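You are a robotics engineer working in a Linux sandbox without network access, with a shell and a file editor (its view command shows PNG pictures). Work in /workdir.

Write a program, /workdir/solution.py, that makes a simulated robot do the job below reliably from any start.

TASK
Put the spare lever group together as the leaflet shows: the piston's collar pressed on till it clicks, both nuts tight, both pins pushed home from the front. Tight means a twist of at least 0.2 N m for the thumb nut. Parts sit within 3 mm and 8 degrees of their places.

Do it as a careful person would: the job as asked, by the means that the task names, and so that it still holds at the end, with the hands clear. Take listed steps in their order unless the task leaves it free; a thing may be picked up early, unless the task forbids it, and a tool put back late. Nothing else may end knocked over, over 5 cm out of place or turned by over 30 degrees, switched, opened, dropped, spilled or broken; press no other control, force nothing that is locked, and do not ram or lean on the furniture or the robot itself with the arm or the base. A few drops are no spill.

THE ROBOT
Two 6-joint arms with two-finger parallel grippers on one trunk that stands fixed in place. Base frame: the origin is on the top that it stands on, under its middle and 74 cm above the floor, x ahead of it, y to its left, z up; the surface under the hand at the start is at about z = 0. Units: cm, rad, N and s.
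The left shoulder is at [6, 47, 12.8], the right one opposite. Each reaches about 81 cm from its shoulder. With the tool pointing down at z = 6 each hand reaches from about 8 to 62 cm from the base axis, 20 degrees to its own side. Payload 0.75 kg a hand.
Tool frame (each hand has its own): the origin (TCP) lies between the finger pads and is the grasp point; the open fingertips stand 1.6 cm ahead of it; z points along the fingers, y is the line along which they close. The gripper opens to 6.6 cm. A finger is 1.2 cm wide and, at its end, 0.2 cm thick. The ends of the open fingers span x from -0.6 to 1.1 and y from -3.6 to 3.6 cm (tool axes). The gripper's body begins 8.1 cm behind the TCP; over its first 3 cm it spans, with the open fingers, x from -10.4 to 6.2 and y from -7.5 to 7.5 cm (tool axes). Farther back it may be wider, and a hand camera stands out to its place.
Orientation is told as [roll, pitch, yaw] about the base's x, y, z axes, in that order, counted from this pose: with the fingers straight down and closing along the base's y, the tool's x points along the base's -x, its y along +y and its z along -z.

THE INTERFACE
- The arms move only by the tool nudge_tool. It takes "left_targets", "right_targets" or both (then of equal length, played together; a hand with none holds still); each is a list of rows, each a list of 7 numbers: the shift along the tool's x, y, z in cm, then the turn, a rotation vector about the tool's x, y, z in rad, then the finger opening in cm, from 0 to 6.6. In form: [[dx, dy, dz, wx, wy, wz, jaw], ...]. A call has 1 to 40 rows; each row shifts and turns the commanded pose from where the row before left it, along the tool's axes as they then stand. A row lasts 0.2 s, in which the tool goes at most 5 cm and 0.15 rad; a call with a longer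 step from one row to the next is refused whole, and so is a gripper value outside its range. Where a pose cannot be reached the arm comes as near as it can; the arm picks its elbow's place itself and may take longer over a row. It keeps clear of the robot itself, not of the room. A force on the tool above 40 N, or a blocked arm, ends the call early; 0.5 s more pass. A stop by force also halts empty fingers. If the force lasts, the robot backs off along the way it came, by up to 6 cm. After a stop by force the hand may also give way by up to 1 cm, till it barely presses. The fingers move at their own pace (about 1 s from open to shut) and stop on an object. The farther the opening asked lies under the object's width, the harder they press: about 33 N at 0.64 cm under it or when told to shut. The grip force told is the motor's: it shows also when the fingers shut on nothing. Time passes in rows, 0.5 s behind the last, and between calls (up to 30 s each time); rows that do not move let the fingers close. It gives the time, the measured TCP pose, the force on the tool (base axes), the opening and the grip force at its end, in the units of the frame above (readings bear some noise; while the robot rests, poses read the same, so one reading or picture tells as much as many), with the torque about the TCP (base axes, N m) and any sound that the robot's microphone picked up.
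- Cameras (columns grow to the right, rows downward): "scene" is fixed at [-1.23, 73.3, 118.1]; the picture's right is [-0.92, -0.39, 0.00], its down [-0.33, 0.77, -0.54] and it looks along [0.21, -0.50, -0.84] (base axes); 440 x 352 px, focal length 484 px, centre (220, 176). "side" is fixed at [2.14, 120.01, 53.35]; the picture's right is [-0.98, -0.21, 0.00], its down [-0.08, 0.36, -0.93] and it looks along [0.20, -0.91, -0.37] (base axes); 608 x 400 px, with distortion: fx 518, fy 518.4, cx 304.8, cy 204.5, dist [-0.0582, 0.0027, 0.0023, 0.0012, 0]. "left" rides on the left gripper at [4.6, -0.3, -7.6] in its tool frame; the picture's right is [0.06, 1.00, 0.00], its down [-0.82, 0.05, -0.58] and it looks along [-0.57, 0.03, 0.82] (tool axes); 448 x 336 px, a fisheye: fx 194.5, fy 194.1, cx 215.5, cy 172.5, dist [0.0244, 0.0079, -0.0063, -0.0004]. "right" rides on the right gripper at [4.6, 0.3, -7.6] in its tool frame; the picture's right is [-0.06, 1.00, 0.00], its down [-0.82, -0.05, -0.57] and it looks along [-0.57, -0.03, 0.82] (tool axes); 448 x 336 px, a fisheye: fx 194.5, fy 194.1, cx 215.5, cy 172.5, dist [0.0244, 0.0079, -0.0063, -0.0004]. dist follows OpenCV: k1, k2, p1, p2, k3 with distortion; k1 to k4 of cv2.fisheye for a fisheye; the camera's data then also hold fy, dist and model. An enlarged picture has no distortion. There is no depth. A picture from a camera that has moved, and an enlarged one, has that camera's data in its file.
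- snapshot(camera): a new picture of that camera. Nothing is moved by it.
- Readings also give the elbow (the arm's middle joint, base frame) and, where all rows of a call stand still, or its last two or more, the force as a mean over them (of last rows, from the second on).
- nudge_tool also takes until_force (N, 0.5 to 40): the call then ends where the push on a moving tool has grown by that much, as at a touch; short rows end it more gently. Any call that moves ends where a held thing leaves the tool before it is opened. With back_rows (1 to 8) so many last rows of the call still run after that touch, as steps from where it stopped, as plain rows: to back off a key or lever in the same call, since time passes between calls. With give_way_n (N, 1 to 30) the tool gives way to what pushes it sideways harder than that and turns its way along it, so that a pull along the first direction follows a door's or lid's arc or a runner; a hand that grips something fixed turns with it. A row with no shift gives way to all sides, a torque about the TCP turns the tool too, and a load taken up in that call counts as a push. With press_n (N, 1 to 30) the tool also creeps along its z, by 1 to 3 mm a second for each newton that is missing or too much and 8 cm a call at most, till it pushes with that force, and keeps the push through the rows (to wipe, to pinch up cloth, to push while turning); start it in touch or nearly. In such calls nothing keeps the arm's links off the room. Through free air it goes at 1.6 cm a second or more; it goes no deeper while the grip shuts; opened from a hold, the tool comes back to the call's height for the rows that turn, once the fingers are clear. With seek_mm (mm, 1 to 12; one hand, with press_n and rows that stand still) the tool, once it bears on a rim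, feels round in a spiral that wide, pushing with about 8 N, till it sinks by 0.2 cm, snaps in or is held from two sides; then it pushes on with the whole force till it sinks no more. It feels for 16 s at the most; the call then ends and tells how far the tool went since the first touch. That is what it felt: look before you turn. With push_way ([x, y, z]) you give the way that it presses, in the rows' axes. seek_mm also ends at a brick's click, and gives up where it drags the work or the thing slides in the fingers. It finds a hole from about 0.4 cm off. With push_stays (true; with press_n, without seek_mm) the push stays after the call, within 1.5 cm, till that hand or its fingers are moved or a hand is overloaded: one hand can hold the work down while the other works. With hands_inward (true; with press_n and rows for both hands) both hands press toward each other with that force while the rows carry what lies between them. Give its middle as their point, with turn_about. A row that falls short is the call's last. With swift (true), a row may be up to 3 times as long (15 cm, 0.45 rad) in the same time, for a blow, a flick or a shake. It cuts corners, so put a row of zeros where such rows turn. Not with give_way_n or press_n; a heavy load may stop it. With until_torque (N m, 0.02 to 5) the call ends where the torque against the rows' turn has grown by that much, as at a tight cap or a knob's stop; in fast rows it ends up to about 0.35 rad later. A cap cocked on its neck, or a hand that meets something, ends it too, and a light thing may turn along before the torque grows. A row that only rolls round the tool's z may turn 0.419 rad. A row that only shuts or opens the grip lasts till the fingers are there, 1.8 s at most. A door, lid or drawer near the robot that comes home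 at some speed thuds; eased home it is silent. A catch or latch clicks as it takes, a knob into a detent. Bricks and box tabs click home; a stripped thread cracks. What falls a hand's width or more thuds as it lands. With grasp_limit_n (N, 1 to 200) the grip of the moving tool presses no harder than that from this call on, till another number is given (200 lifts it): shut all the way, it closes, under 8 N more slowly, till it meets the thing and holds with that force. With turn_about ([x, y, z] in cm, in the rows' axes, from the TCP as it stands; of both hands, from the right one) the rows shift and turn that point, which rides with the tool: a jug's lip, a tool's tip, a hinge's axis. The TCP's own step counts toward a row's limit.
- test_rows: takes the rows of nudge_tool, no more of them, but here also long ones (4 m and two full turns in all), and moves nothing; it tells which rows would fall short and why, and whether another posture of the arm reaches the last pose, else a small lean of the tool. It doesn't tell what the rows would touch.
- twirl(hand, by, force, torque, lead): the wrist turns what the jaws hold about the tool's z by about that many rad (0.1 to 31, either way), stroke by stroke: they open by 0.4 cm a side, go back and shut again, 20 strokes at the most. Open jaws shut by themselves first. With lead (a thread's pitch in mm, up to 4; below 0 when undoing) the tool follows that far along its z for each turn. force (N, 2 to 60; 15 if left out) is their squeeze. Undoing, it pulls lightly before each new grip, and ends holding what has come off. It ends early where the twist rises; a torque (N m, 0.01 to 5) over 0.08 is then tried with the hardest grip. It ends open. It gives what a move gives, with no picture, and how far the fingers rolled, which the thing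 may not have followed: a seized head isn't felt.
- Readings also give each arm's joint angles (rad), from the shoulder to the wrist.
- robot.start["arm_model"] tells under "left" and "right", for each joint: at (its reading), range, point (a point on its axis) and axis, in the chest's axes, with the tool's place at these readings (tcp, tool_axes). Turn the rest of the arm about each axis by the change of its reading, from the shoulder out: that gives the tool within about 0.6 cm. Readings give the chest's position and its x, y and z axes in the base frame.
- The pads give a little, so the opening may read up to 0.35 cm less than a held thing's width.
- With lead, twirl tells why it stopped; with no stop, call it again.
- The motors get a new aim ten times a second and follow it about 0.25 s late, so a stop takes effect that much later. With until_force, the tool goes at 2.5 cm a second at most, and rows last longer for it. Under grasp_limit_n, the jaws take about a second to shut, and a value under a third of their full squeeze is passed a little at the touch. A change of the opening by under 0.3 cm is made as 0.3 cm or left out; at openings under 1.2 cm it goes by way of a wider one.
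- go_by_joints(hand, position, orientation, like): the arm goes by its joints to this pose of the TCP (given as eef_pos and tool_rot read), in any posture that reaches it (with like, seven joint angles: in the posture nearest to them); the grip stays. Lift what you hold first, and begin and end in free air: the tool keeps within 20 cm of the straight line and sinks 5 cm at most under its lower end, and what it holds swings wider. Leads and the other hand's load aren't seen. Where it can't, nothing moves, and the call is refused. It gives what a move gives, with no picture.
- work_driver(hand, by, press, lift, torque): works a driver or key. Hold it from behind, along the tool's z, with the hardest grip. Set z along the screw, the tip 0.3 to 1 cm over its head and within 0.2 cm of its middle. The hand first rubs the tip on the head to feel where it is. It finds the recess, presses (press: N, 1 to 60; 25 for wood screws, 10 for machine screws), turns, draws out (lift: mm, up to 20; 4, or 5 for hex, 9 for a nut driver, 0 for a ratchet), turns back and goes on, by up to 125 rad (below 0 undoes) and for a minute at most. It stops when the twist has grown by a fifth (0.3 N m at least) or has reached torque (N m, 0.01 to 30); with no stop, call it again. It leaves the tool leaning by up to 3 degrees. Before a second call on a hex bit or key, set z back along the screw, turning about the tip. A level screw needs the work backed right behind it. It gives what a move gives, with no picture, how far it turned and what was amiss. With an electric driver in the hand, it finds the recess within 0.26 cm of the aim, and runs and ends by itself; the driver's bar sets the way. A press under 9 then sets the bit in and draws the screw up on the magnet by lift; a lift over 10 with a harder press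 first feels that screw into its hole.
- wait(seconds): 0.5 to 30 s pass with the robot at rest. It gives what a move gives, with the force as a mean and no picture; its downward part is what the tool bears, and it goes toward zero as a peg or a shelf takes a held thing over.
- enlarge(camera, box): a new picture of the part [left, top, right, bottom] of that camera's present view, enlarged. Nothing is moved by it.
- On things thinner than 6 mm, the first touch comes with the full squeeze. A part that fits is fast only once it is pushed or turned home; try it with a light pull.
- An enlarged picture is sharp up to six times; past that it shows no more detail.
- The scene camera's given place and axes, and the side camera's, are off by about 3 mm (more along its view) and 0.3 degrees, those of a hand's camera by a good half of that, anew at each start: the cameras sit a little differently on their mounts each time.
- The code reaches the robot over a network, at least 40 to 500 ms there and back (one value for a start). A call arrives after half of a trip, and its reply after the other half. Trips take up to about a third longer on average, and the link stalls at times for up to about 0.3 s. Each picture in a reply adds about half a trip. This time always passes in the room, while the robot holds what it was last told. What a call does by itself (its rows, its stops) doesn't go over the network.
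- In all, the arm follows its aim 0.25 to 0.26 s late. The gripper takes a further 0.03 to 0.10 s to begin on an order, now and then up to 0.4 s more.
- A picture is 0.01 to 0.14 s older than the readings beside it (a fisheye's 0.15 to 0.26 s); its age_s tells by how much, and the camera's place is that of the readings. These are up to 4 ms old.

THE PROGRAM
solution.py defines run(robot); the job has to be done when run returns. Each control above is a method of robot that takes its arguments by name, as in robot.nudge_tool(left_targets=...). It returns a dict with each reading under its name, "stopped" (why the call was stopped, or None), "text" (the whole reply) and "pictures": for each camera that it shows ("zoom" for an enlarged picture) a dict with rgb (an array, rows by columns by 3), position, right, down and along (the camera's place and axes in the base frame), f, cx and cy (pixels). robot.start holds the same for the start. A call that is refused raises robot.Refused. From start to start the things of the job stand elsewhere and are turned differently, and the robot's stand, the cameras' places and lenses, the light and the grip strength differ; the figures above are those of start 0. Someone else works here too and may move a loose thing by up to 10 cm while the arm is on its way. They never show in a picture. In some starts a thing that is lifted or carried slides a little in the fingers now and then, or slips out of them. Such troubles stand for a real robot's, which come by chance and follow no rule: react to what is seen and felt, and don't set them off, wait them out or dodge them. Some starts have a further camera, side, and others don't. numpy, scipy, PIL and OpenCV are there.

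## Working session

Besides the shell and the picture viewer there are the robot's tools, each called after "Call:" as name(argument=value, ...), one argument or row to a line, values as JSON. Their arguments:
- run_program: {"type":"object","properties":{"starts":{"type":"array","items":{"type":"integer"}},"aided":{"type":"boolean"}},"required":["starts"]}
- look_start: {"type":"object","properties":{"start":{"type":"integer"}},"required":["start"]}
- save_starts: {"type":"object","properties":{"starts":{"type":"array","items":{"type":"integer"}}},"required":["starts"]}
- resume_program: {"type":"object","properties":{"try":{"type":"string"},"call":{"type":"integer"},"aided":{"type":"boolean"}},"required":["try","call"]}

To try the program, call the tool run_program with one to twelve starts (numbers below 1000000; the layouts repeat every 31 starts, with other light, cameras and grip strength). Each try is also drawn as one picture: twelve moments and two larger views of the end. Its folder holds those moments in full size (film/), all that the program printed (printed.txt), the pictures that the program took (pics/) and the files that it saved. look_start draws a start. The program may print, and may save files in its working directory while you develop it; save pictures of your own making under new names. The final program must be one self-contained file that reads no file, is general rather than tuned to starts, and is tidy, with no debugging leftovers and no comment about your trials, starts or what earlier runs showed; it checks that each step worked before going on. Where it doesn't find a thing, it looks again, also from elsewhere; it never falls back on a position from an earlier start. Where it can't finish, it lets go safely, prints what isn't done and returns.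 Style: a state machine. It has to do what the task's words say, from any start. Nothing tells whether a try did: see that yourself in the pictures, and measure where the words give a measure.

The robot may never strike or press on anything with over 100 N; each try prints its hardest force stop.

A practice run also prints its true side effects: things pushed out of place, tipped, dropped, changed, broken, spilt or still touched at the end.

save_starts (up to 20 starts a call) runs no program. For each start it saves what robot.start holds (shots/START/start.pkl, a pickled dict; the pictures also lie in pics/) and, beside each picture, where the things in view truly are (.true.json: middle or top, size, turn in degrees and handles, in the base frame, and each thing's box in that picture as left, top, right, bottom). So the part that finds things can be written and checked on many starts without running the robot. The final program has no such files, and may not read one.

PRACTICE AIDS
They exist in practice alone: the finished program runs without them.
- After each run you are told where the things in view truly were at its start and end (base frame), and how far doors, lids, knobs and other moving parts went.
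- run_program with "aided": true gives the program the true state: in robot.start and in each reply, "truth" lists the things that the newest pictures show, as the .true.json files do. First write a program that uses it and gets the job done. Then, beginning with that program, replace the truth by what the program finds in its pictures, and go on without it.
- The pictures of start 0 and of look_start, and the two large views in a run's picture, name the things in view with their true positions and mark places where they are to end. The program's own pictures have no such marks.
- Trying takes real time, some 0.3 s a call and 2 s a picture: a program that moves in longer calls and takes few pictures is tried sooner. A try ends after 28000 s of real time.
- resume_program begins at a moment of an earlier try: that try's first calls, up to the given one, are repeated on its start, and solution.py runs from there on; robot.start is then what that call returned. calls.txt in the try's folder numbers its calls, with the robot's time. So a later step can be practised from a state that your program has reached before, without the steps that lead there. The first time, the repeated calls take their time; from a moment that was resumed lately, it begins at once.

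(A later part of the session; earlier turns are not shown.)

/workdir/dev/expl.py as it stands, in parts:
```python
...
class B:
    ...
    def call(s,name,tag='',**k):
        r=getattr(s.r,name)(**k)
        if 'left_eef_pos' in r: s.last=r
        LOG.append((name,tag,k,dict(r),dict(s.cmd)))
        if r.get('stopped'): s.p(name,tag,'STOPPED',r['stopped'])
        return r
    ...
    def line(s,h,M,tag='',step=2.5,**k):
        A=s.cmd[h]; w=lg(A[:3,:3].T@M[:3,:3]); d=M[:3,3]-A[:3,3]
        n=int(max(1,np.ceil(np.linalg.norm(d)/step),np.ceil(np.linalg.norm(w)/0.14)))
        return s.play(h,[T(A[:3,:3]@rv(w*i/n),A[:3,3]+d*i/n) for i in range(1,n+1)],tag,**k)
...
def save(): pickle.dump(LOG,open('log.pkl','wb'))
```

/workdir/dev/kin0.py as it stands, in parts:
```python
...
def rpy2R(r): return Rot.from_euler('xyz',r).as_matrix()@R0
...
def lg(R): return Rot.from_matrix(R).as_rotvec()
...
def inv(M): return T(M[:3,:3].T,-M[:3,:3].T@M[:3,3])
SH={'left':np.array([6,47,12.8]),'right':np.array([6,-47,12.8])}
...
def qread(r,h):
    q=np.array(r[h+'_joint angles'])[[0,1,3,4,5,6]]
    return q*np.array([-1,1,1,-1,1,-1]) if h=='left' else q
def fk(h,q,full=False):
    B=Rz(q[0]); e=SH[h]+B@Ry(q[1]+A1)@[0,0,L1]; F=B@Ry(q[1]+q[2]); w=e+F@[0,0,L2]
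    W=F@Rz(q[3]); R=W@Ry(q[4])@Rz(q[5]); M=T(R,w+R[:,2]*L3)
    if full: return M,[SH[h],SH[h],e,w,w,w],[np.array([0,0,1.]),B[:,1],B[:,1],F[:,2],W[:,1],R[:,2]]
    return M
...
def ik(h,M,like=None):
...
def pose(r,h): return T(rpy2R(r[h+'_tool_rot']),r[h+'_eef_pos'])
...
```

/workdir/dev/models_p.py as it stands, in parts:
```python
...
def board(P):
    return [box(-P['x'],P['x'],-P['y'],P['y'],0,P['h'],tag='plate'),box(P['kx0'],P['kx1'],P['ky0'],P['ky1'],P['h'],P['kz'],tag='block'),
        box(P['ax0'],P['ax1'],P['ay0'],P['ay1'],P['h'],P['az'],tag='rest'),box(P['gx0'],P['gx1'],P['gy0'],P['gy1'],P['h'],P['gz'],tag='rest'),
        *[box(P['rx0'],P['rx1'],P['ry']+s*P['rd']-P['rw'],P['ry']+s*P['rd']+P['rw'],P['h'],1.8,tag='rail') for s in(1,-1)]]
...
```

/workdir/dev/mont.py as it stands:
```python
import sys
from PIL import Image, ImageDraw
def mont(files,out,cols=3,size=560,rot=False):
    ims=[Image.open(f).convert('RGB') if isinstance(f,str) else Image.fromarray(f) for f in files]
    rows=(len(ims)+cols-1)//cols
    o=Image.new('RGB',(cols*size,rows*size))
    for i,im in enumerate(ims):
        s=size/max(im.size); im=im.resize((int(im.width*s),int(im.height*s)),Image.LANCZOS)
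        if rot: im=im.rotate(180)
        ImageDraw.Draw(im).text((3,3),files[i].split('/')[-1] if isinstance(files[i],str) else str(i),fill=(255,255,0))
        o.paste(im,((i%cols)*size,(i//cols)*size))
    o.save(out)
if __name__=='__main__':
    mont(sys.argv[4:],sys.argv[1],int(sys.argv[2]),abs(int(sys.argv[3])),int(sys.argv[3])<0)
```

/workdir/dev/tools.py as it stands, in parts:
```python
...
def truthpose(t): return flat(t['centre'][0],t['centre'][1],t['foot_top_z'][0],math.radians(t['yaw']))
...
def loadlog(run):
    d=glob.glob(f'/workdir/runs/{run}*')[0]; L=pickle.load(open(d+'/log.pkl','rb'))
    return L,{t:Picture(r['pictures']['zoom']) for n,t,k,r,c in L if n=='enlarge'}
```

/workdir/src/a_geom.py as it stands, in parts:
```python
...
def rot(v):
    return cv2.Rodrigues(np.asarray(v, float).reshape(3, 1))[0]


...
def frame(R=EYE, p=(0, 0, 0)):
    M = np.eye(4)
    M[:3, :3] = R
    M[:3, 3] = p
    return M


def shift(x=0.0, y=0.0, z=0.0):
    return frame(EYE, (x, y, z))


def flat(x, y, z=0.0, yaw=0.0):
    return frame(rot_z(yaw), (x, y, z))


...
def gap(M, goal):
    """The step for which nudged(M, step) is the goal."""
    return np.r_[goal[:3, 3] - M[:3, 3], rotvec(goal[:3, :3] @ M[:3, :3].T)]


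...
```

View /workdir/start0/pics/000_scene.png

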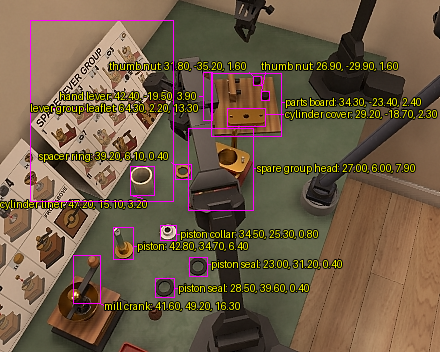

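View /workdir/start0/pics/000_left.png

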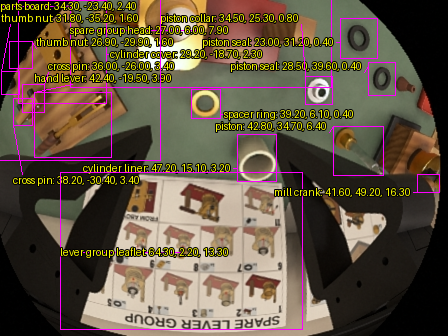

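```bash
cd /workdir && cat dev/e3.py dev/c5.py && python3 -c "
import json
d=json.load(open('shots/0/pics/000_scene.true.json'))
print(json.dumps(d)[:5000])
"; ls shots/0 shots/0/pics runs/006_start10 runs/006_start10/film | head -150
```

```text
def grid(x,y,z,s=2.0):
    return np.array(np.meshgrid(*[np.linspace(a,b,int(np.ceil((b-a)/s))+1) for a,b in (x,y,z)])).reshape(3,-1).T
GP=np.vstack([grid((-10.4,7),(-7.5,7.5),(-18,-7),3),grid((-1.5,1.5),(-5,5),(-8,1.6))])
def clear(h,q,things,m=2.0):
    M,pts,_=fk(h,q,True)
    P=np.vstack([GP@M[:3,:3].T+M[:3,3],np.linspace(pts[2],pts[3],10)-[0,0,4]])
    if P[:,2].min()<m: return False
    if (P[:,0]>53+np.minimum(P[:,2],26)*0.5).any(): return False
    if (np.hypot(P[:,0],P[:,1])<9).any(): return False
    for t in things:
        if 'leaflet' in t['name']: continue
        L=(P-t['centre'])@Rz(np.radians(t['yaw']))
        if (np.abs(L)<np.array(t['size'])/2+m).all(1).any(): return False
    return True
def pathok(h,a,b,things): return all(clear(h,a+(b-a)*t,things) for t in np.linspace(0,1,25))
def visit(b,h,things,home,P,az,el,dist,zooms,tag):
    for spin in (0,np.pi/2,-np.pi/2,np.pi):
        M=b.viewpose(h,P,np.radians(az),np.radians(el),dist,spin=spin); q=ik(h,M,b.q[h])
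        if not ok(q) or abs(q[4])<0.3 or not clear(h,q,things): continue
        if not pathok(h,b.q[h],q,things):
            qh=ik(h,home,b.q[h]); q=ik(h,M,qh)
            if not ok(q) or not pathok(h,qh,q,things) or not pathok(h,b.q[h],qh,things): continue
            b.jmove(h,home)
        b.jmove(h,M,tag); b.wait(0.5)
        for i,(Q,r) in enumerate(zooms): b.zoom(h,Q,r,f'{tag}_{i}')
        b.p(tag,az,el,spin); return True
    b.p(tag,'skip')

def run(robot):
    b=B(robot); things=robot.start['truth']+[{'name':'mill','centre':[41.6,53,9],'size':[16,20,18],'yaw':0}]
    W={t['name']:t['centre'] for t in things}
    try:
        hl=T(rpy2R([0,0,-0.6]),[30,20,28]); hr=T(rpy2R([0,0,0.6]),[28,-30,28])
        b.line('right',hr); b.line('left',hl)
        for j in (6.6,5,3.5,2,0.8,0):
            b.jaw={'left':j,'right':j}
            b.call('nudge_tool',left_targets=[[0,0,0,0,0,0,j]]*3,right_targets=[[0,0,0,0,0,0,j]]*3); b.wait(0.6)
            for h in SH: b.call('enlarge',f'tips{h}{j}',camera=h,box=[115,70,315,270])
        b.jaw={'left':6.6,'right':6.6}
        n=0
        x,y,_=W['piston']
        for name,P,r in [('liner',W['cylinder liner'],4.8),('piston',W['piston'],7.5),('collar',W['piston collar'],3.4)]:
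            for az,el,d in [(-30,80,26),(-30,55,24),(-30,30,24),(-100,45,24),(-70,25,28),(10,40,24)]:
                n+=1; visit(b,'left',things,hl,P,az,el,d,[(P,r)]+([([x,y,11.8],3),([x,y,2.5],4.5)] if name=='piston' else []),f'{name}{n:02d}')
        b.jmove('left',hl)
        for c in ('side','scene'):
            for k in ('cylinder liner','piston','piston collar'): b.zoom(c,W[k],7,c+k.replace(' ',''))
        b.jmove('left',T(rpy2R([0,0,-0.6]),[22,22,30]))
        for yaw in (0,0.785,1.57,2.3):
            b.jmove('right',T(rpy2R([0,0,yaw]),[30,-15,26])); b.wait(0.5)
            b.zoom('side',[30,-15,32],10,f'grip{yaw:.1f}')
    finally:
        save()
from tools import *
from kin0 import pose as rpose
from scipy.optimize import least_squares
ims=[]
L,pics=loadlog('005')
def go(pics,pre,fn,P,M,free,show,extra=()):
    V={}
    for t,p in pics.items():
        if t.startswith(pre) and t[-1]=='0' or t in extra:
            g=inv(p.pose)@M; f=locate(p,fn(P),g,camspread(g,0.6,0.04),tries=8); print(t,round(f.score,2),end='; ')
            V[t]=[p,f.pose,camspread(g,0.6,0.05),()]
    P=calib(fn,P,free,list(V.values()),(2,1.5,1.5,1))
    for t in show: ims.append(overlay(V[t][0],[(fn(P),V[t][1])]))
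go(pics,'seal',ring,{**SP,'c':0.1},flat(23.4,14.6),('ri','c'),['seal24_0'])
go(pics,'spacer',ring,{**SP,'ro':2.3,'c':0.1},flat(20.8,31.1),('ri','c'),['spacer28_0'])
go(pics,'cover',cover,{**CP,'r':1.4,'cr':0.87,'sr':0.45},flat(32.2,-17.2,1.8,math.radians(-88)),('r','cr','cc','sr','sc'),[])
go(pics,'fork',lever,{**LP,'yi':.44,'yo':.84,'wx0':-4.08,'bx':.73,'rr':.48,'hr':.343},flat(43.9,-23.4,3.9,math.radians(-88))@shift(-5.4),('hr','hc','r'),[])
go(pics,'nuts',nut,NP,flat(25.7,-32.5,0.8),('c','r'),['nuts58_0'])
L,pics=loadlog('006'); W={t['name']:truthpose(t) for t in L[0][3]['truth']}
go(pics,'liner',liner,{**NLP,'rz':6.1,'ri':2.44},W['cylinder liner'],('ri','ro','rz','c','bc'),['liner02_0'],['sidecylinderliner','scenecylinderliner'])
# fingers
P=dict(FP)
for h in('left','right'):
    rs=[(t,r) for n,t,k,r,c in L if t.startswith('tips'+h)]
    mount=inv(rpose(L[0][3],h))@Picture(L[0][3]['pictures'][h]).pose
    ws=[6.6,4.99,3.5,1.99,0.79]; ps=[pics[t] for t,_ in rs[:5]]; keys=['x0','x1','z','t','yi','X0','X1','YI','YO']
    P=dict(FP); dy=0
    for sigma in (8,6,4,3,2,1.5,1):
      for rep in range(3):
        A=[];b=[]
        for p,w in zip(ps,ws):
            M=inv(mount)@shift(0,dy,0); body=fingers(P,w); eye=inv(M)[:3,3]
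            def pts(P): 
                return [np.vstack(x) for x in zip(*[(np.array(a)+np.outer(np.linspace(.05,.95,30 if norm(a-c)>2 else 10 if norm(a-c)>.5 else 2),c-a),np.tile(unit(c-a),(30 if norm(a-c)>2 else 10 if norm(a-c)>.5 else 2,1))) for s in fingers(P,w) for a,c in s.lines])]
            q,t=pts(P); last=1-0.04/np.linalg.norm(q-eye,axis=1); keep=~(body[0].hides(eye,q,last)|body[1].hides(eye,q,last))&(q[:,2]>-1.5)
            uv,n,_=project_edges(p,M,q,t); keep&=p.shows(uv)
            off,wt,_=match_edges(p,uv[keep],n[keep],sigma); J=edge_slopes(p,M,q[keep],n[keep])[:,:3]@M[:3,:3]
            K=np.c_[np.stack([((pts({**P,k:P[k]+1e-3})[0]-q)[keep]/1e-3*J).sum(1) for k in keys],1),J[:,1]]
            A.append(K*np.sqrt(wt)[:,None]); b.append(off*np.sqrt(wt))
        A=np.vstack(A);b=np.concatenate(b); d=np.linalg.solve(A.T@A+np.eye(len(keys)+1)*30,A.T@b)
        for k,x in zip(keys,d): P[k]+=x
        dy+=d[-1]
    print(h,mount[:3,3],{k:round(float(v),3) for k,v in P.items()},dy)
    for i in (0,3): ims.append(overlay(ps[i],[(fingers(P,ws[i]),M)]))
mont(ims,'/tmp/m.png',4,448)
# tips across starts
for i in range(0,31,3):
    s=pickle.load(open(f'/workdir/shots/{i}/start.pkl','rb')); out=[]
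    for h in('left','right'):
        p=Picture(s['pictures'][h]); M=inv(p.pose)@rpose(s,h); f=locate(p,fingers(P,6.6),M,np.diag([.2]*3+[.003]*3)**2); out+=[inv(M)[:3,3],inv(f.pose)[:3,3]]
    print(i,*np.round(out,2))
{"time_s": 0.0, "things": [{"name": "spare group head", "centre": [27.0, 6.0, 7.9], "size": [21.2, 11.6, 15.8], "yaw": 89.0, "tilt": 0, "foot_top_z": [0.0, 15.8], "box": [188, 128, 253, 210]}, {"name": "cylinder liner", "centre": [47.2, 15.1, 3.2], "size": [6.0, 6.0, 6.4], "yaw": 58.0, "tilt": 0, "foot_top_z": [0.0, 6.4], "box": [130, 166, 154, 195]}, {"name": "piston", "centre": [42.8, 34.7, 6.4], "size": [4.7, 4.7, 12.8], "yaw": -104.0, "tilt": 0, "foot_top_z": [0.0, 12.8], "box": [113, 227, 133, 259]}, {"name": "piston seal", "centre": [23.0, 31.2, 0.4], "size": [4.8, 4.8, 0.8], "yaw": -112.0, "tilt": 0, "foot_top_z": [0.0, 0.8], "box": [189, 257, 207, 276]}, {"name": "piston seal", "centre": [28.5, 39.6, 0.4], "size": [4.8, 4.8, 0.8], "yaw": -136.0, "tilt": 0, "foot_top_z": [0.0, 0.8], "box": [155, 278, 174, 297]}, {"name": "spacer ring", "centre": [39.2, 6.1, 0.4], "size": [4.6, 4.6, 0.8], "yaw": 13.0, "tilt": 0, "foot_top_z": [0.0, 0.8], "box": [175, 164, 191, 179]}, {"name": "cylinder cover", "centre": [29.2, -18.7, 2.3], "size": [5.8, 11.6, 1.0], "yaw": -63.0, "tilt": 0, "foot_top_z": [1.8, 2.8], "box": [227, 108, 265, 126]}, {"name": "hand lever", "centre": [42.4, -19.5, 3.9], "size": [22.8, 2.2, 2.2], "yaw": -63.0, "tilt": 0, "foot_top_z": [2.8, 5.0], "box": [203, 72, 212, 120]}, {"name": "cross pin", "centre": [36.0, -26.0, 3.4], "size": [1.4, 1.4, 4.1], "yaw": -63.0, "tilt": 91, "foot_top_z": [2.6, 4.1]}, {"name": "cross pin", "centre": [38.2, -30.4, 3.4], "size": [1.4, 1.4, 4.1], "yaw": -63.0, "tilt": 91, "foot_top_z": [2.6, 4.1]}, {"name": "piston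 collar", "centre": [34.5, 25.3, 0.8], "size": [4.4, 4.4, 1.6], "yaw": -52.0, "tilt": 0, "foot_top_z": [0.0, 1.6], "box": [160, 225, 176, 240]}, {"name": "thumb nut", "centre": [26.9, -29.9, 1.6], "size": [2.6, 2.6, 1.6], "yaw": -63.0, "tilt": 0, "foot_top_z": [0.8, 2.4], "box": [261, 91, 269, 100]}, {"name": "thumb nut", "centre": [31.8, -35.2, 1.6], "size": [2.6, 2.6, 1.6], "yaw": 98.0, "tilt": 0, "foot_top_z": [0.8, 2.4], "box": [253, 76, 261, 85]}, {"name": "parts board", "centre": [34.3, -23.4, 2.4], "size": [23.0, 26.0, 4.8], "yaw": -63.0, "tilt": 0, "foot_top_z": [0.0, 4.8], "box": [211, 73, 281, 136]}, {"name": "lever group leaflet", "centre": [64.3, 2.2, 13.3], "size": [42.0, 19.3, 26.5], "yaw": -91.0, "tilt": 0, "foot_top_z": [0.0, 26.5], "box": [30, 20, 173, 201]}, {"name": "mill crank", "centre": [41.6, 49.2, 16.3], "size": [10.6, 2.6, 3.8], "yaw": -90.0, "tilt": 0, "foot_top_z": [14.4, 18.2], "box": [73, 255, 100, 303]}]}
runs/006_start10:
calls.txt
collar13_0.png
collar14_0.png
collar15_0.png
collar18_0.png
film
film.png
grip0.0.png
grip0.8.png
grip1.6.png
grip2.3.png
liner01_0.png
liner02_0.png
log.pkl
log.txt
pics
piston07_0.png
piston07_1.png
piston07_2.png
piston08_0.png
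piston08_1.png
piston08_2.png
piston12_0.png
piston12_1.png
piston12_2.png
printed.txt
scenecylinderliner.png
scenepiston.png
scenepistoncollar.png
sidecylinderliner.png
sidepiston.png
sidepistoncollar.png
solution.py

runs/006_start10/film:
00_0s.png
01_6s.png
02_11s.png
03_22s.png
04_28s.png
05_33s.png
06_39s.png
07_44s.png
08_50s.png
09_62s.png
10_68s.png
11_69s.png

shots/0:
pics
start.pkl

shots/0/pics:
000_left.json
000_left.png
000_left.true.json
000_right.json
000_right.png
000_right.true.json
000_scene.json
000_scene.png
000_scene.true.json
000_side.json
000_side.png
000_side.true.json
```

```bash
cd /workdir && ls /tmp/*.pkl; cat dev/c2.py dev/c4.py; python3 - <<'E'
import pickle,numpy as np
s=pickle.load(open('/workdir/shots/0/start.pkl','rb'))
print(s.keys()); print(s['text'][:3000] if 'text' in s else '')
print({k:v for k,v in s['pictures']['left'].items() if k!='rgb'})
E
```

```text
/tmp/board.pkl
/tmp/head.pkl
/tmp/head2.pkl
from tools import *
L=pickle.load(open('/workdir/runs/005_start16/log.pkl','rb'))
pics={t:Picture(r['pictures']['zoom']) for n,t,k,r,c in L if n=='enlarge'}
_,poses=pickle.load(open('/tmp/head.pkl','rb'))
V={t:[pics[t],M,camspread(M,0.6,0.05),()] for t,M in poses.items()}
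P=calib(head,HP,[k for k in HP if k not in('tx2','ty2','hr','hc','tx','ty','tz','hz','sc','fy','bz')],list(V.values()),(2,1.5,1,1))
W={}
for t in pics:
    if t[0]=='H' and t[-1]=='2': M=V[t[:-1]+'0'][1]; W[t]=[pics[t],M,np.diag([.01]*3+[1e-3]*3)**2,()]
P=calib(head,P,['tx2','ty2','hr','hc','tx','ty','tz','hz','px','pr','pz'],list(W.values()),(6,4,3,2,1.5,1.5))
pickle.dump((P,{t:v[1] for t,v in V.items()}),open('/tmp/head2.pkl','wb'))
ims=[overlay(W[t][0],[(head(P),W[t][1])]) for t in ['H02_2','H03_2','H13_2','H14_2']]
B=flat(34.9,-23.7,0,math.radians(-88))
for n in ['board60_0','board61_0','board63_0','pins50_0']:
    p=pics[n]; g=inv(p.pose)@B; body=board(BP)+pinheads(BP); f=locate(p,body,g,camspread(g,0.6,0.05))
    print(f.score); ims.append(overlay(p,[(body,f.pose),(cover(CP),f.pose@inv(B)@flat(32.2,-17.2,1.8,math.radians(-88))),(lever(LP),f.pose@inv(B)@flat(43.9,-23.4,3.9,math.radians(-88))@shift(-5.4))]))
mont(ims[:4],'/tmp/m.png',4,448,True); mont(ims[4:],'/tmp/m2.png',2,800,True)
from tools import *
L,pics=loadlog('006'); W={t['name']:truthpose(t) for t in L[0][3]['truth']}
ims=[]
def go(pics,pre,fn,P,M,fixed,show,extra=()):
    V={}
    for t,p in pics.items():
        if t.startswith(pre) and t[-1]=='0' or t in extra:
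            g=inv(p.pose)@M; f=locate(p,fn(P),g,camspread(g,0.6,0.04),tries=6); print(t,round(f.score,2),end='; ')
            V[t]=[p,f.pose,camspread(g,0.6,0.05),()]
            for k in '12':
                if t[:-1]+k in pics and t[-1]=='0': V[t[:-1]+k]=[pics[t[:-1]+k],f.pose,camspread(g,0.01,0.001),()]
    P=calib(fn,P,[k for k in P if k not in fixed],list(V.values()),(6,4,3,2,1.5,1.5))
    for t in show: ims.append(overlay(V[t][0],[(fn(P),V[t][1])]))
go(pics,'liner',liner,NLP,W['cylinder liner'],('rr','h'),['liner02_0','sidecylinderliner'],['sidecylinderliner','scenecylinderliner'])
go(pics,'collar',collar,KP,W['piston collar'],('ro','h'),['collar15_0'])
go(pics,'piston',piston,PP,W['piston'],('ro',),['piston12_2','piston12_1','piston08_2'],['sidepiston'])
L,pics=loadlog('005')
go(pics,'seal',ring,SP,flat(23.4,14.6),('ro',),['seal24_0'])
go(pics,'spacer',ring,{**SP,'ro':2.3},flat(20.8,31.1),('ro',),['spacer28_0'])
mont(ims,'/tmp/m.png',4,448,True)
L,pics=loadlog('006')
from PIL import Image
R=glob.glob('/workdir/runs/006*')[0]
mont([pics[f'tipsright{j}'].rgb for j in (6.6,3.5,0.8,0)]+[R+'/grip0.8.png',R+'/grip2.3.png'],'/tmp/m2.png',3,600)
for n,t,k,r,c in L:
    if n=='wait' and r['t']<20: print(r['left_width'],r['right_width'],r['right_finger_force'])
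dict_keys(['stopped', 'text', 't', 'left_eef_pos', 'left_tool_rot', 'left_wrist_force', 'left_moment', 'left_width', 'left_finger_force', 'left_joint angles', 'left_elbow', 'right_eef_pos', 'right_tool_rot', 'right_wrist_force', 'right_moment', 'right_width', 'right_finger_force', 'right_joint angles', 'right_elbow', 'chest position', 'chest axes', 'pictures', 'arm_model'])
t: 0.0
left_eef_pos: [34.83, 6.87, 24.17]
left_tool_rot: [0.009, 0.007, -0.002]
left_wrist_force: [0.1, -0.4, 0.2]
left_moment: [0.01, 0.03, -0.03]
left_width: 6.59
left_finger_force: 0.1
left_joint angles: [0.948, 0.564, 0.0, 0.696, 0.002, 1.894, 0.944]
left_elbow: [18.3, 29.91, 35.01]
right_eef_pos: [32.29, -26.55, 29.37]
right_tool_rot: [-0.005, 0.007, 0.004]
right_wrist_force: [0.3, 0.0, 0.4]
right_moment: [0.02, 0.06, -0.05]
right_width: 6.59
right_finger_force: 0.1
right_joint angles: [0.66, -0.059, 0.0, 1.422, 0.002, 1.789, 0.656]
right_elbow: [9.31, -44.5, 43.09]
chest position: [-0.01, -0.0, 12.8]
chest axes: [[1.0, 0.0, 0.0], [0.0, 1.0, 0.0], [0.0, 0.0, 1.0]]
{'position': array([30.33,  6.5 , 31.77]), 'right': array([-0.0561,  0.9984,  0.009 ]), 'down': array([0.8211, 0.041 , 0.5692]), 'along': array([ 0.5679,  0.0393, -0.8222]), 'f': 194.5, 'cx': 215.5, 'cy': 172.5, 'fy': 194.1, 'dist': array([ 0.0244,  0.0079, -0.0063, -0.0004]), 'model': 'fisheye', 'age_s': 0.234}
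```

```bash
cd /workdir/dev && cat > em1.py <<'E'
from tools import *
import kin0 as K
L,pics=loadlog('005')
P,poses=pickle.load(open('/tmp/head2.pkl','rb'))
W={t['name']:t for t in L[0][3]['truth']}
t=W['spare group head']; print(t)
H=truthpose(t)@shift(-4.0)
bb=pickle.load(open('/tmp/board.pkl','rb')); print(type(bb),[type(x) for x in bb], list(bb[1].keys()))
print(W['parts board'])
last=None; D=[]
for n,tag,k,r,c in L:
    if 'left_eef_pos' in r: last=r
    if n=='enlarge' and k['camera'] in K.SH:
        h=k['camera']
        if tag in poses: D.append((h,tag,'H',K.qread(last,h),K.pose(last,h),pics[tag].pose,poses[tag],K.ik(h,c[h],K.qread(last,h))))
        if tag in bb[1]: D.append((h,tag,'B',K.qread(last,h),K.pose(last,h),pics[tag].pose,bb[1][tag],K.ik(h,c[h],K.qread(last,h))))
B=truthpose(W['parts board'])
for h,tag,o,q,T,C,M,qc in D:
    true=(H if o=='H' else B)@inv(M)@inv(C)@T
    qt=K.ik(h,true,q)
    g=gap(T,true)
    print(h,tag,q.round(2),'dp',g[:3].round(2),'dr',np.degrees(g[3:]).round(1),'dq',np.degrees(qt-q).round(1),'cmd-q',np.degrees(qc-q).round(1))
pickle.dump((D,H,B),open('/tmp/em.pkl','wb'))
E
python3 em1.py
```

```text
{'name': 'spare group head', 'centre': [35.6, 6.4, 7.9], 'size': [21.2, 11.6, 15.8], 'yaw': -90.0, 'tilt': 0, 'foot_top_z': [0.0, 15.8]}
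<class 'tuple'> [<class 'dict'>, <class 'dict'>] ['cover35_0', 'cover36_0', 'cover38_0', 'cover39_0', 'lever40_0', 'lever41_0', 'lever42_0', 'lever43_0', 'fork45_0', 'fork46_0', 'fork47_0', 'fork48_0', 'fork49_0', 'pins50_0', 'pins51_0', 'pins52_0', 'pins53_0', 'pins54_0', 'board60_0', 'board61_0', 'board62_0', 'board63_0', 'board64_0']
{'name': 'parts board', 'centre': [34.9, -23.7, 2.4], 'size': [23.0, 26.0, 4.8], 'yaw': -88.0, 'tilt': 0, 'foot_top_z': [0.0, 4.8]}
left H01_0 [-0.82  0.54  0.76 -0.1   1.9  -0.84] dp [ 0.34 -0.57 -0.45] dr [ 1.7 -3.6 -0. ] dq [-1.7  0.5 -0.2  4.1 -1.6 -0.6] cmd-q [-0.2  1.3 -1.2  0.5  0.4 -0.6]
left H01_1 [-0.82  0.54  0.76 -0.1   1.9  -0.84] dp [ 0.35 -0.56 -0.41] dr [ 1.7 -3.5 -0. ] dq [-1.7  0.6 -0.4  4.  -1.4 -0.6] cmd-q [-0.2  1.3 -1.2  0.5  0.4 -0.6]
left H02_0 [-1.07  0.22  1.35  0.28  1.44 -1.08] dp [ 0.39 -0.71  0.13] dr [ 0.8 -3.7 -1.5] dq [-1.5  0.7 -0.4  3.7 -1.3 -0.5] cmd-q [-0.2 -1.  -0.1  0.2  0.2 -0.5]
left H02_1 [-1.07  0.22  1.35  0.28  1.44 -1.08] dp [ 0.38 -0.75  0.18] dr [ 1.  -3.6 -1.4] dq [-1.6  0.9 -0.7  3.7 -0.9 -0.5] cmd-q [-0.2 -1.  -0.1  0.2  0.2 -0.5]
left H03_0 [-1.35  0.1   1.74  0.79  1.24 -1.59] dp [-0.11 -1.24  0.53] dr [ 0.3 -3.4 -3. ] dq [-1.5  0.8 -0.4  3.8 -0.9 -0.4] cmd-q [-0.  -0.7 -0.2  0.1  0.1 -0.2]
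left H03_1 [-1.35  0.1   1.74  0.79  1.24 -1.59] dp [-0.12 -1.29  0.59] dr [ 0.4 -3.1 -2.9] dq [-1.5  0.9 -0.8  3.4 -0.6  0. ] cmd-q [-0.  -0.7 -0.2  0.1  0.1 -0.2]
left H06_0 [-0.97 -0.07  1.78  0.16  0.96 -0.33] dp [ 0.29 -0.86  0.18] dr [ 1.1 -3.6 -1.8] dq [-1.8  0.9 -0.7  4.2 -1.2 -1. ] cmd-q [-0.4 -1.1 -0.2  0.1  0.5 -0.2]
left H06_1 [-0.97 -0.07  1.78  0.16  0.96 -0.33] dp [ 0.3  -0.87  0.2 ] dr [ 1.2 -3.5 -1.8] dq [-1.8  0.9 -0.8  4.1 -1.  -1. ] cmd-q [-0.4 -1.1 -0.2  0.1  0.5 -0.2]
left H08_0 [-0.64  0.03  1.63 -0.44  1.19  1.05] dp [ 0.22 -0.61 -0.5 ] dr [ 2.4 -3.3 -0.7] dq [-2.3  0.5 -0.4  4.2 -1.9 -1.4] cmd-q [-0.5  1.  -0.6  0.7 -0.  -1. ]
left H08_1 [-0.64  0.03  1.63 -0.44  1.19  1.05] dp [ 0.21 -0.63 -0.41] dr [ 2.6 -3.3 -0.7] dq [-2.4  0.6 -0.7  4.5 -1.6 -1.7] cmd-q [-0.5  1.  -0.6  0.7 -0.  -1. ]
left H09_0 [-0.91  0.47  0.94  0.01  1.74  0.66] dp [ 0.25 -0.83 -0.36] dr [ 1.3 -4.  -0.5] dq [-1.9  0.8 -0.5  3.9 -1.7 -0.9] cmd-q [-0.2  1.3 -0.9  0.3  0.4 -0.5]
left H09_1 [-0.91  0.47  0.94  0.01  1.74  0.66] dp [ 0.26 -0.9  -0.34] dr [ 1.6 -3.9 -0.5] dq [-2.   1.2 -1.2  4.1 -1.1 -1. ] cmd-q [-0.2  1.3 -0.9  0.3  0.4 -0.5]
left H10_0 [-0.7   0.48  0.96 -0.33  1.77  1.69] dp [ 0.   -0.77 -0.69] dr [ 2.  -3.4  0.1] dq [-2.1  0.   0.5  3.8 -2.3 -1.2] cmd-q [-0.2 -1.   0.1  0.3  0.2 -0.2]
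left H10_1 [-0.7   0.48  0.96 -0.33  1.77  1.69] dp [ 0.01 -0.78 -0.67] dr [ 2.1 -3.5  0.1] dq [-2.2  0.1  0.4  3.9 -2.2 -1.2] cmd-q [-0.2 -1.   0.1  0.3  0.2 -0.2]
left H11_0 [-0.82  0.52  0.8  -0.14  1.89  2.1 ] dp [-0.06 -0.81 -0.55] dr [ 1.5 -3.6  0. ] dq [-2.1  0.   0.7  3.8 -2.2 -1.2] cmd-q [-0.2  1.2 -1.1  0.3  0.4 -0.2]
left H11_1 [-0.82  0.52  0.8  -0.14  1.89  2.1 ] dp [-0.13 -0.84 -0.49] dr [ 1.6 -4.   0. ] dq [-2.4 -0.1  0.8  4.2 -2.3 -1.3] cmd-q [-0.2  1.2 -1.1  0.3  0.4 -0.2]
left H12_0 [-1.09  0.48  0.96  0.32  1.78 -1.73] dp [ 0.19 -0.57  0.06] dr [ 0.7 -3.8 -1.1] dq [-1.5  0.3  0.2  3.7 -1.4 -0.6] cmd-q [-0.2 -1.3  0.2  0.3  0.1 -0.2]
left H12_1 [-1.09  0.48  0.96  0.32  1.78 -1.73] dp [ 0.16 -0.62  0.09] dr [ 0.9 -3.8 -1.1] dq [-1.6  0.5 -0.2  3.7 -1.1 -0.5] cmd-q [-0.2 -1.3  0.2  0.3  0.1 -0.2]
left H13_0 [-0.68 -0.45  2.17 -0.38  0.75  0.55] dp [ 0.2  -0.55  0.01] dr [ 2.2 -3.4 -1. ] dq [-2.8  0.6 -0.5  5.7 -2.  -2.8] cmd-q [-1.  -0.4  0.2  1.4 -0.7 -1.6]
left H13_1 [-0.68 -0.45  2.17 -0.38  0.75  0.55] dp [ 0.17 -0.54  0.07] dr [ 2.3 -3.4 -0.9] dq [-2.9  0.6 -0.7  6.1 -1.8 -3.2] cmd-q [-1.  -0.4  0.2  1.4 -0.7 -1.6]
left H14_0 [-0.97  0.23  1.    0.09  1.78 -0.6 ] dp [ 0.52 -0.67 -0.14] dr [ 1.  -3.5 -0. ] dq [-1.5  0.9 -0.6  3.6 -1.3 -0.4] cmd-q [-0.3  1.4 -1.1  0.2  0.8 -0.2]
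left H14_1 [-0.97  0.23  1.    0.09  1.78 -0.6 ] dp [ 0.48 -0.74 -0.06] dr [ 1.2 -3.5 -0. ] dq [-1.7  1.2 -1.2  3.8 -0.8 -0.5] cmd-q [-0.3  1.4 -1.1  0.2  0.8 -0.2]
right cover35_0 [0.68 0.05 1.92 0.21 1.05 1.63] dp [-0.03 -0.11  0.12] dr [ 0.5 -0.5  1.8] dq [-0.2 -0.4  0.4  0.4 -0.2 -2.3] cmd-q [ 0.2  0.5  0.6  0.2 -0.3  0. ]
right cover36_0 [ 1.14  0.02  2.06 -0.58  0.94  1.47] dp [-0.09 -0.24  0.02] dr [-0.4  0.3  1.8] dq [-0.3 -0.7  0.7  0.4 -0.6 -2.3] cmd-q [ 0.  -1.1  0.3  0.3 -0.2 -0.7]
right cover38_0 [ 0.45 -0.02  2.21 -2.27 -0.82  1.46] dp [-0.13 -0.23  0.1 ] dr [ 0.2 -0.7  1.7] dq [-0.6 -0.2  0.2  0.1 -1.  -2.2] cmd-q [-0.4 -1.   0.3 -0.8 -0.8  0.4]
right cover39_0 [ 0.61  0.31  1.59 -2.77 -1.42  1.05] dp [-0.03 -0.22  0.18] dr [0.9 0.3 1.9] dq [-0.4 -0.1 -0.1  0.5 -0.8 -2.4] cmd-q [ 0.2  0.3  0.1 -0.   0.  -0.1]
right lever40_0 [ 0.39  0.21  1.34 -2.93 -1.56 -1.7 ] dp [-0.21 -0.15  0.12] dr [0.1 0.1 2.1] dq [-0.1 -0.2  0.1  0.1 -0.6 -2.1] cmd-q [-0.  -1.6 -0.3 -0.2 -0.2 -0.3]
right lever41_0 [ 0.91 -0.19  1.94  2.7  -1.13 -2.09] dp [-0.15 -0.41  0.01] dr [-1.1  0.7  1.6] dq [-0.5 -0.6  0.3  0.7 -0.5 -2.7] cmd-q [-0.2 -0.6  0.   0.5  0.3 -0.4]
right lever42_0 [ 1.35 -0.22  2.38  2.04 -1.08 -1.18] dp [-0.07 -0.49 -0.02] dr [-1.8  0.3  0.8] dq [-0.2 -0.7  0.5  0.5 -0.3 -2.4] cmd-q [-0.2 -1.   0.6 -0.   0.5 -0.2]
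right lever43_0 [-0.04  0.1   1.72  0.7   1.4  -1.77] dp [ 0.17 -0.26  0.01] dr [ 0.4 -1.3  1.3] dq [-0.6  0.3 -0.3  0.5  0.3 -2.5] cmd-q [-0.2  0.4 -0.7 -0.7  0.4 -0.1]
right fork45_0 [0.67 0.65 0.92 0.02 1.67 0.14] dp [ 0.1  -0.15  0.13] dr [0.7 0.2 2. ] dq [-0.4 -0.2  0.1  0.4 -0.2 -2.4] cmd-q [ 0.1  0.6 -0.6 -0.3  0.4  0.1]
right fork46_0 [ 0.88  0.22  1.75 -0.48  0.92  1.13] dp [-0.07 -0.18  0.05] dr [-0.5  0.2  1.8] dq [-0.2 -0.5  0.5  0.3 -0.3 -2.1] cmd-q [ 0.2 -1.3  0.3 -0.3 -0.1  0.2]
right fork47_0 [ 1.12  0.2   2.08 -1.26  0.87  2.  ] dp [-0.09 -0.25 -0.08] dr [-1.3  0.6  1.4] dq [-0.3 -0.5  0.6  0.3 -0.8 -2.2] cmd-q [-0.2 -1.4  0.6 -0.1 -0.8 -0.3]
right fork48_0 [ 0.35  0.25  1.75  0.76  1.02 -1.6 ] dp [ 0.16 -0.26  0.08] dr [ 0.4 -1.3  1.3] dq [-0.6 -0.1  0.1  0.7  0.2 -2.5] cmd-q [-0.1  0.4  0.7  0.3 -0.4 -0.2]
right fork49_0 [ 0.51  0.68  0.93  0.36  1.74 -2.08] dp [ 0.26 -0.06  0.08] dr [ 1.1 -0.1  1.9] dq [-0.4  0.6 -1.1  0.5  0.7 -2.2] cmd-q [ 0.1  0.4 -0.1 -0.3  0.1 -0.5]
right pins50_0 [0.53 0.18 1.72 0.01 1.37 0.  ] dp [ 0.08 -0.19  0.16] dr [0.7 0.7 1.9] dq [-0.6 -0.  -0.3  0.6  0.5 -2.6] cmd-q [ 0.1 -1.3  0.4 -0.3 -0.4  0.4]
right pins51_0 [ 0.81 -0.26  2.32 -0.5   0.8   1.11] dp [-0.16 -0.2   0.07] dr [-0.5  0.2  1.8] dq [-0.4 -0.7  0.4  0.8 -0.3 -2.8] cmd-q [ 0.2 -0.3  0.1 -0.2 -0.2  0.2]
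right pins52_0 [ 1.2  -0.26  2.63 -1.31  0.89  2.17] dp [-0.22 -0.32 -0.1 ] dr [-1.3  0.6  1.3] dq [-0.2 -1.   0.7  0.6 -0.6 -2.5] cmd-q [-0.5  0.4  0.1 -0.3 -0.5 -0.4]
right pins53_0 [ 0.03 -0.06  2.2  -2.37 -1.11  1.21] dp [-0.1  -0.22  0.1 ] dr [ 0.4 -0.8  1.7] dq [-0.6  0.  -0.1  0.2 -0.9 -2.4] cmd-q [-0.   1.  -1.1 -0.7 -0.2  0.3]
right pins54_0 [ 0.33  0.22  1.7  -2.83 -1.5   0.8 ] dp [-0.04 -0.16  0.22] dr [0.8 0.3 2.1] dq [-0.3  0.1 -0.4  0.1 -1.  -2.3] cmd-q [ 0.1  0.6 -0.5 -0.5 -0.3 -0.5]
right board60_0 [0.65 0.15 1.42 0.01 1.68 0.13] dp [ 0.06 -0.22  0.14] dr [0.7 0.2 2.1] dq [-0.5 -0.4  0.2  0.4 -0.1 -2.6] cmd-q [ 0.1  0.5 -0.5  0.1  0.2  0. ]
right board61_0 [ 1.2  -0.34  2.13 -0.5   1.21  1.35] dp [-0.05 -0.22  0.06] dr [-0.5  0.4  1.9] dq [-0.4 -0.8  0.3  0.5 -0.3 -2.6] cmd-q [-0.4 -0.5  0.1 -0.  -0.4 -0.4]
right board62_0 [ 1.72 -0.22  2.44 -0.97  1.31  2.2 ] dp [-0.02 -0.33 -0.07] dr [-1.4  0.7  1.3] dq [-0.1 -1.   0.7  0.4 -0.5 -2.3] cmd-q [ 0.2  0.3  0.3  0.3 -0.4 -0.2]
right board63_0 [-0.07 -0.17  2.09 -2.44 -1.34  1.28] dp [-0.08 -0.18  0.03] dr [ 0.6 -0.8  1.8] dq [-0.7  0.4 -0.1  0.5 -0.9 -2.7] cmd-q [-0.1  1.  -0.2 -0.4  0.4 -0.3]
right board64_0 [ 0.13  0.32  1.41 -2.6  -1.76 -0.84] dp [-0.04 -0.11  0.25] dr [ 0.9 -0.3  1.8] dq [-0.1  0.3 -0.7  0.1 -1.2 -1.7] cmd-q [ 0.3  0.6 -0.4 -0.4  0.1 -0. ]
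```

```bash
cd /workdir/dev && cat > em2.py <<'E'
from tools import *
import kin0 as K
from scipy.optimize import least_squares
D,H,B=pickle.load(open('/tmp/em.pkl','rb'))
def grav(h,q):
    M,pts,ax=K.fk(h,q,True)
    ms=[((pts[0]+pts[2])/2,1.2,1),((pts[2]+pts[3])/2,0.9,2),(pts[3]+M[:3,2]*8,0.9,5)]
    return np.array([sum(np.cross(p-pts[j],[0,0,-m*9.81])@ax[j]/100 for p,m,l in ms if l>=j) for j in range(6)])
for h,O in(('left',H),('right',B)):
    d=[x for x in D if x[0]==h and x[1][-1]=='0']
    for mode in ('off','off+mount','off+mount+flex','all'):
        def res(x,show=False):
            r=[]
            Ow=O@flat(x[12],x[13],0,x[14])
            for _,tag,o,q,T,C,M,qc in d:
                g=grav(h,q)
                dq=x[:6]+(x[15:21]*g if 'flex' in mode or mode=='all' else 0)+(x[21:27]*np.tanh((qc-q)*200) if mode=='all' else 0)
                Tt=T@inv(K.fk(h,q))@K.fk(h,q+dq)
                Ct=Tt@inv(T)@C
                if mode!='off': Ct=Ct@frame(rot(x[9:12]),x[6:9])
                e=gap(inv(Ct)@Ow@shift(0,0,6),M@shift(0,0,6))
                r.append(np.r_[e[:3]/0.05,e[3:]/0.004])
            r=np.array(r)
            if show: print(h,mode,'rms pos',(r[:,:3].std(0)*0.05).round(3),'rot',np.degrees(r[:,3:].std(0)*0.004).round(2),'\n   off',np.degrees(x[:6]).round(2),'mount',x[6:9].round(2),np.degrees(x[9:12]).round(2),'obj',x[12:15].round(3),'flex',np.degrees(x[15:21]).round(2),'bl',np.degrees(x[21:27]).round(2))
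            return np.r_[r.ravel(),x[:6]/0.05,x[6:9]/0.2,x[9:12]/0.004,x[12:14]/0.05,x[14]/0.006,x[15:21]/0.01,x[21:27]/0.005]
        s=least_squares(res,np.zeros(27)); res(s.x,True)
E
python3 em2.py
```

```text
left off rms pos [0.075 0.061 0.072] rot [0.27 0.23 0.15] 
   off [-1.49  0.65 -0.42  3.41 -1.34  0.62] mount [-0.  0. -0.] [ 0.  0. -0.] obj [-0.055 -0.01  -0.018] flex [0. 0. 0. 0. 0. 0.] bl [0. 0. 0. 0. 0. 0.]
left off+mount rms pos [0.037 0.041 0.014] rot [0.2  0.1  0.13] 
   off [-1.65  0.36 -0.02  3.5  -1.6   0.08] mount [0.07 0.12 0.21] [0.01 0.14 0.09] obj [ 0.004  0.026 -0.012] flex [0. 0. 0. 0. 0. 0.] bl [0. 0. 0. 0. 0. 0.]
left off+mount+flex rms pos [0.036 0.037 0.016] rot [0.2  0.09 0.11] 
   off [-1.67  0.21  0.65  3.53 -1.65  0.06] mount [0.07 0.12 0.2 ] [0.02 0.14 0.09] obj [-0.029 -0.    -0.012] flex [-0.    0.01 -0.13  0.09 -0.04  0.  ] bl [0. 0. 0. 0. 0. 0.]
left all rms pos [0.038 0.027 0.018] rot [0.17 0.08 0.09] 
   off [-1.58  0.31  0.79  3.54 -1.71 -0.03] mount [0.08 0.15 0.17] [0.03 0.14 0.09] obj [-0.012  0.013 -0.011] flex [ 0.    0.   -0.17  0.01 -0.1   0.  ] bl [ 0.19 -0.03 -0.04  0.04  0.   -0.05]
right off rms pos [0.041 0.036 0.043] rot [0.24 0.13 0.12] 
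   off [-0.35 -0.28  0.22  0.36 -0.36 -2.08] mount [-0. -0.  0.] [0. 0. 0.] obj [-0.081  0.088 -0.006] flex [0. 0. 0. 0. 0. 0.] bl [0. 0. 0. 0. 0. 0.]
right off+mount rms pos [0.021 0.027 0.037] rot [0.21 0.08 0.08] 
   off [-0.28 -0.21  0.33  0.29 -0.37 -2.06] mount [-0.08  0.04 -0.14] [-0.01  0.1   0.07] obj [-0.008 -0.002 -0.004] flex [0. 0. 0. 0. 0. 0.] bl [0. 0. 0. 0. 0. 0.]
right off+mount+flex rms pos [0.023 0.026 0.036] rot [0.2  0.08 0.07] 
   off [-0.29 -0.33  0.35  0.3  -0.37 -2.08] mount [-0.07  0.04 -0.14] [-0.01  0.09  0.06] obj [ 0.005 -0.02  -0.004] flex [-0.    0.02  0.01  0.04  0.06  0.  ] bl [0. 0. 0. 0. 0. 0.]
right all rms pos [0.022 0.027 0.036] rot [0.2  0.08 0.07] 
   off [-0.3  -0.33  0.38  0.32 -0.37 -2.08] mount [-0.07  0.04 -0.15] [-0.02  0.09  0.06] obj [ 0.007 -0.023 -0.004] flex [-0.    0.01 -0.    0.01  0.08 -0.  ] bl [-0.01  0.   -0.01  0.02  0.01 -0.01]
```

```bash
cd /workdir
cat > dev/e4.py <<'E'
def both(b,Q,tag,**k):
    rows={h:[] for h in SH}
    for q in Q:
        for h in SH:
            M=fk(h,q[h]); D=inv(b.cmd[h])@M; b.cmd[h]=M; b.q[h]=q[h]
            rows[h].append([*map(float,D[:3,3]),*map(float,lg(D[:3,:3])),b.jaw[h]])
    return b.call('nudge_tool',tag,left_targets=rows['left'],right_targets=rows['right'],**k)
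def run(robot):
    b=B(robot)
    try:
        for pl,pr in (([30,15,26],[30,-25,26]),([20,25,22],[38,-12,24])):
            b.line('right',T(rpy2R([0,0,0.3]),pr)); b.line('left',T(rpy2R([0,0,-0.3]),pl))
            q0={h:b.q[h].copy() for h in SH}
            sg=np.array([1,1,-1,1,1,1])
            at=lambda a:{h:q0[h]+np.radians(a)*sg for h in SH}
            for a in [0.4,0.8,1.2,1.6,2,2.4,2.8,2.4,2,1.6,1.2,.8,.4,0,-.4,-.8,-1.2,-1.6,-2,-1.6,-1.2,-.8,-.4,0,.4,.8,1.2]:
                both(b,[at(a)],'stair')
            for t in (0.5,0.5,1,2,4,8): b.call('wait','creep',seconds=t)
            d=np.array([.4,1.0,.7,.4,.4,.4])
            for s in (1,-1,1,-1):
                both(b,[at(s*1.5),at(s*3),at(s*3),at(s*1.5),at(0)],'from')
                both(b,[at(-s*d*k) for k in (1.0,1.0,-.8,-.8,.6,.6,-.4,-.4,.2,0,0)],'dither')
            for s in (1,-1):
                both(b,[at(s*1.5),at(s*3),at(s*3),at(s*1.5),at(0)],'from')
                both(b,[at(-s*d*k) for k in (1.2,1.2,1.2,0,0)],'over')
    finally:
        save()
E
cat dev/kin0.py dev/expl.py dev/e4.py > solution.py
```

```text
(no output)
```

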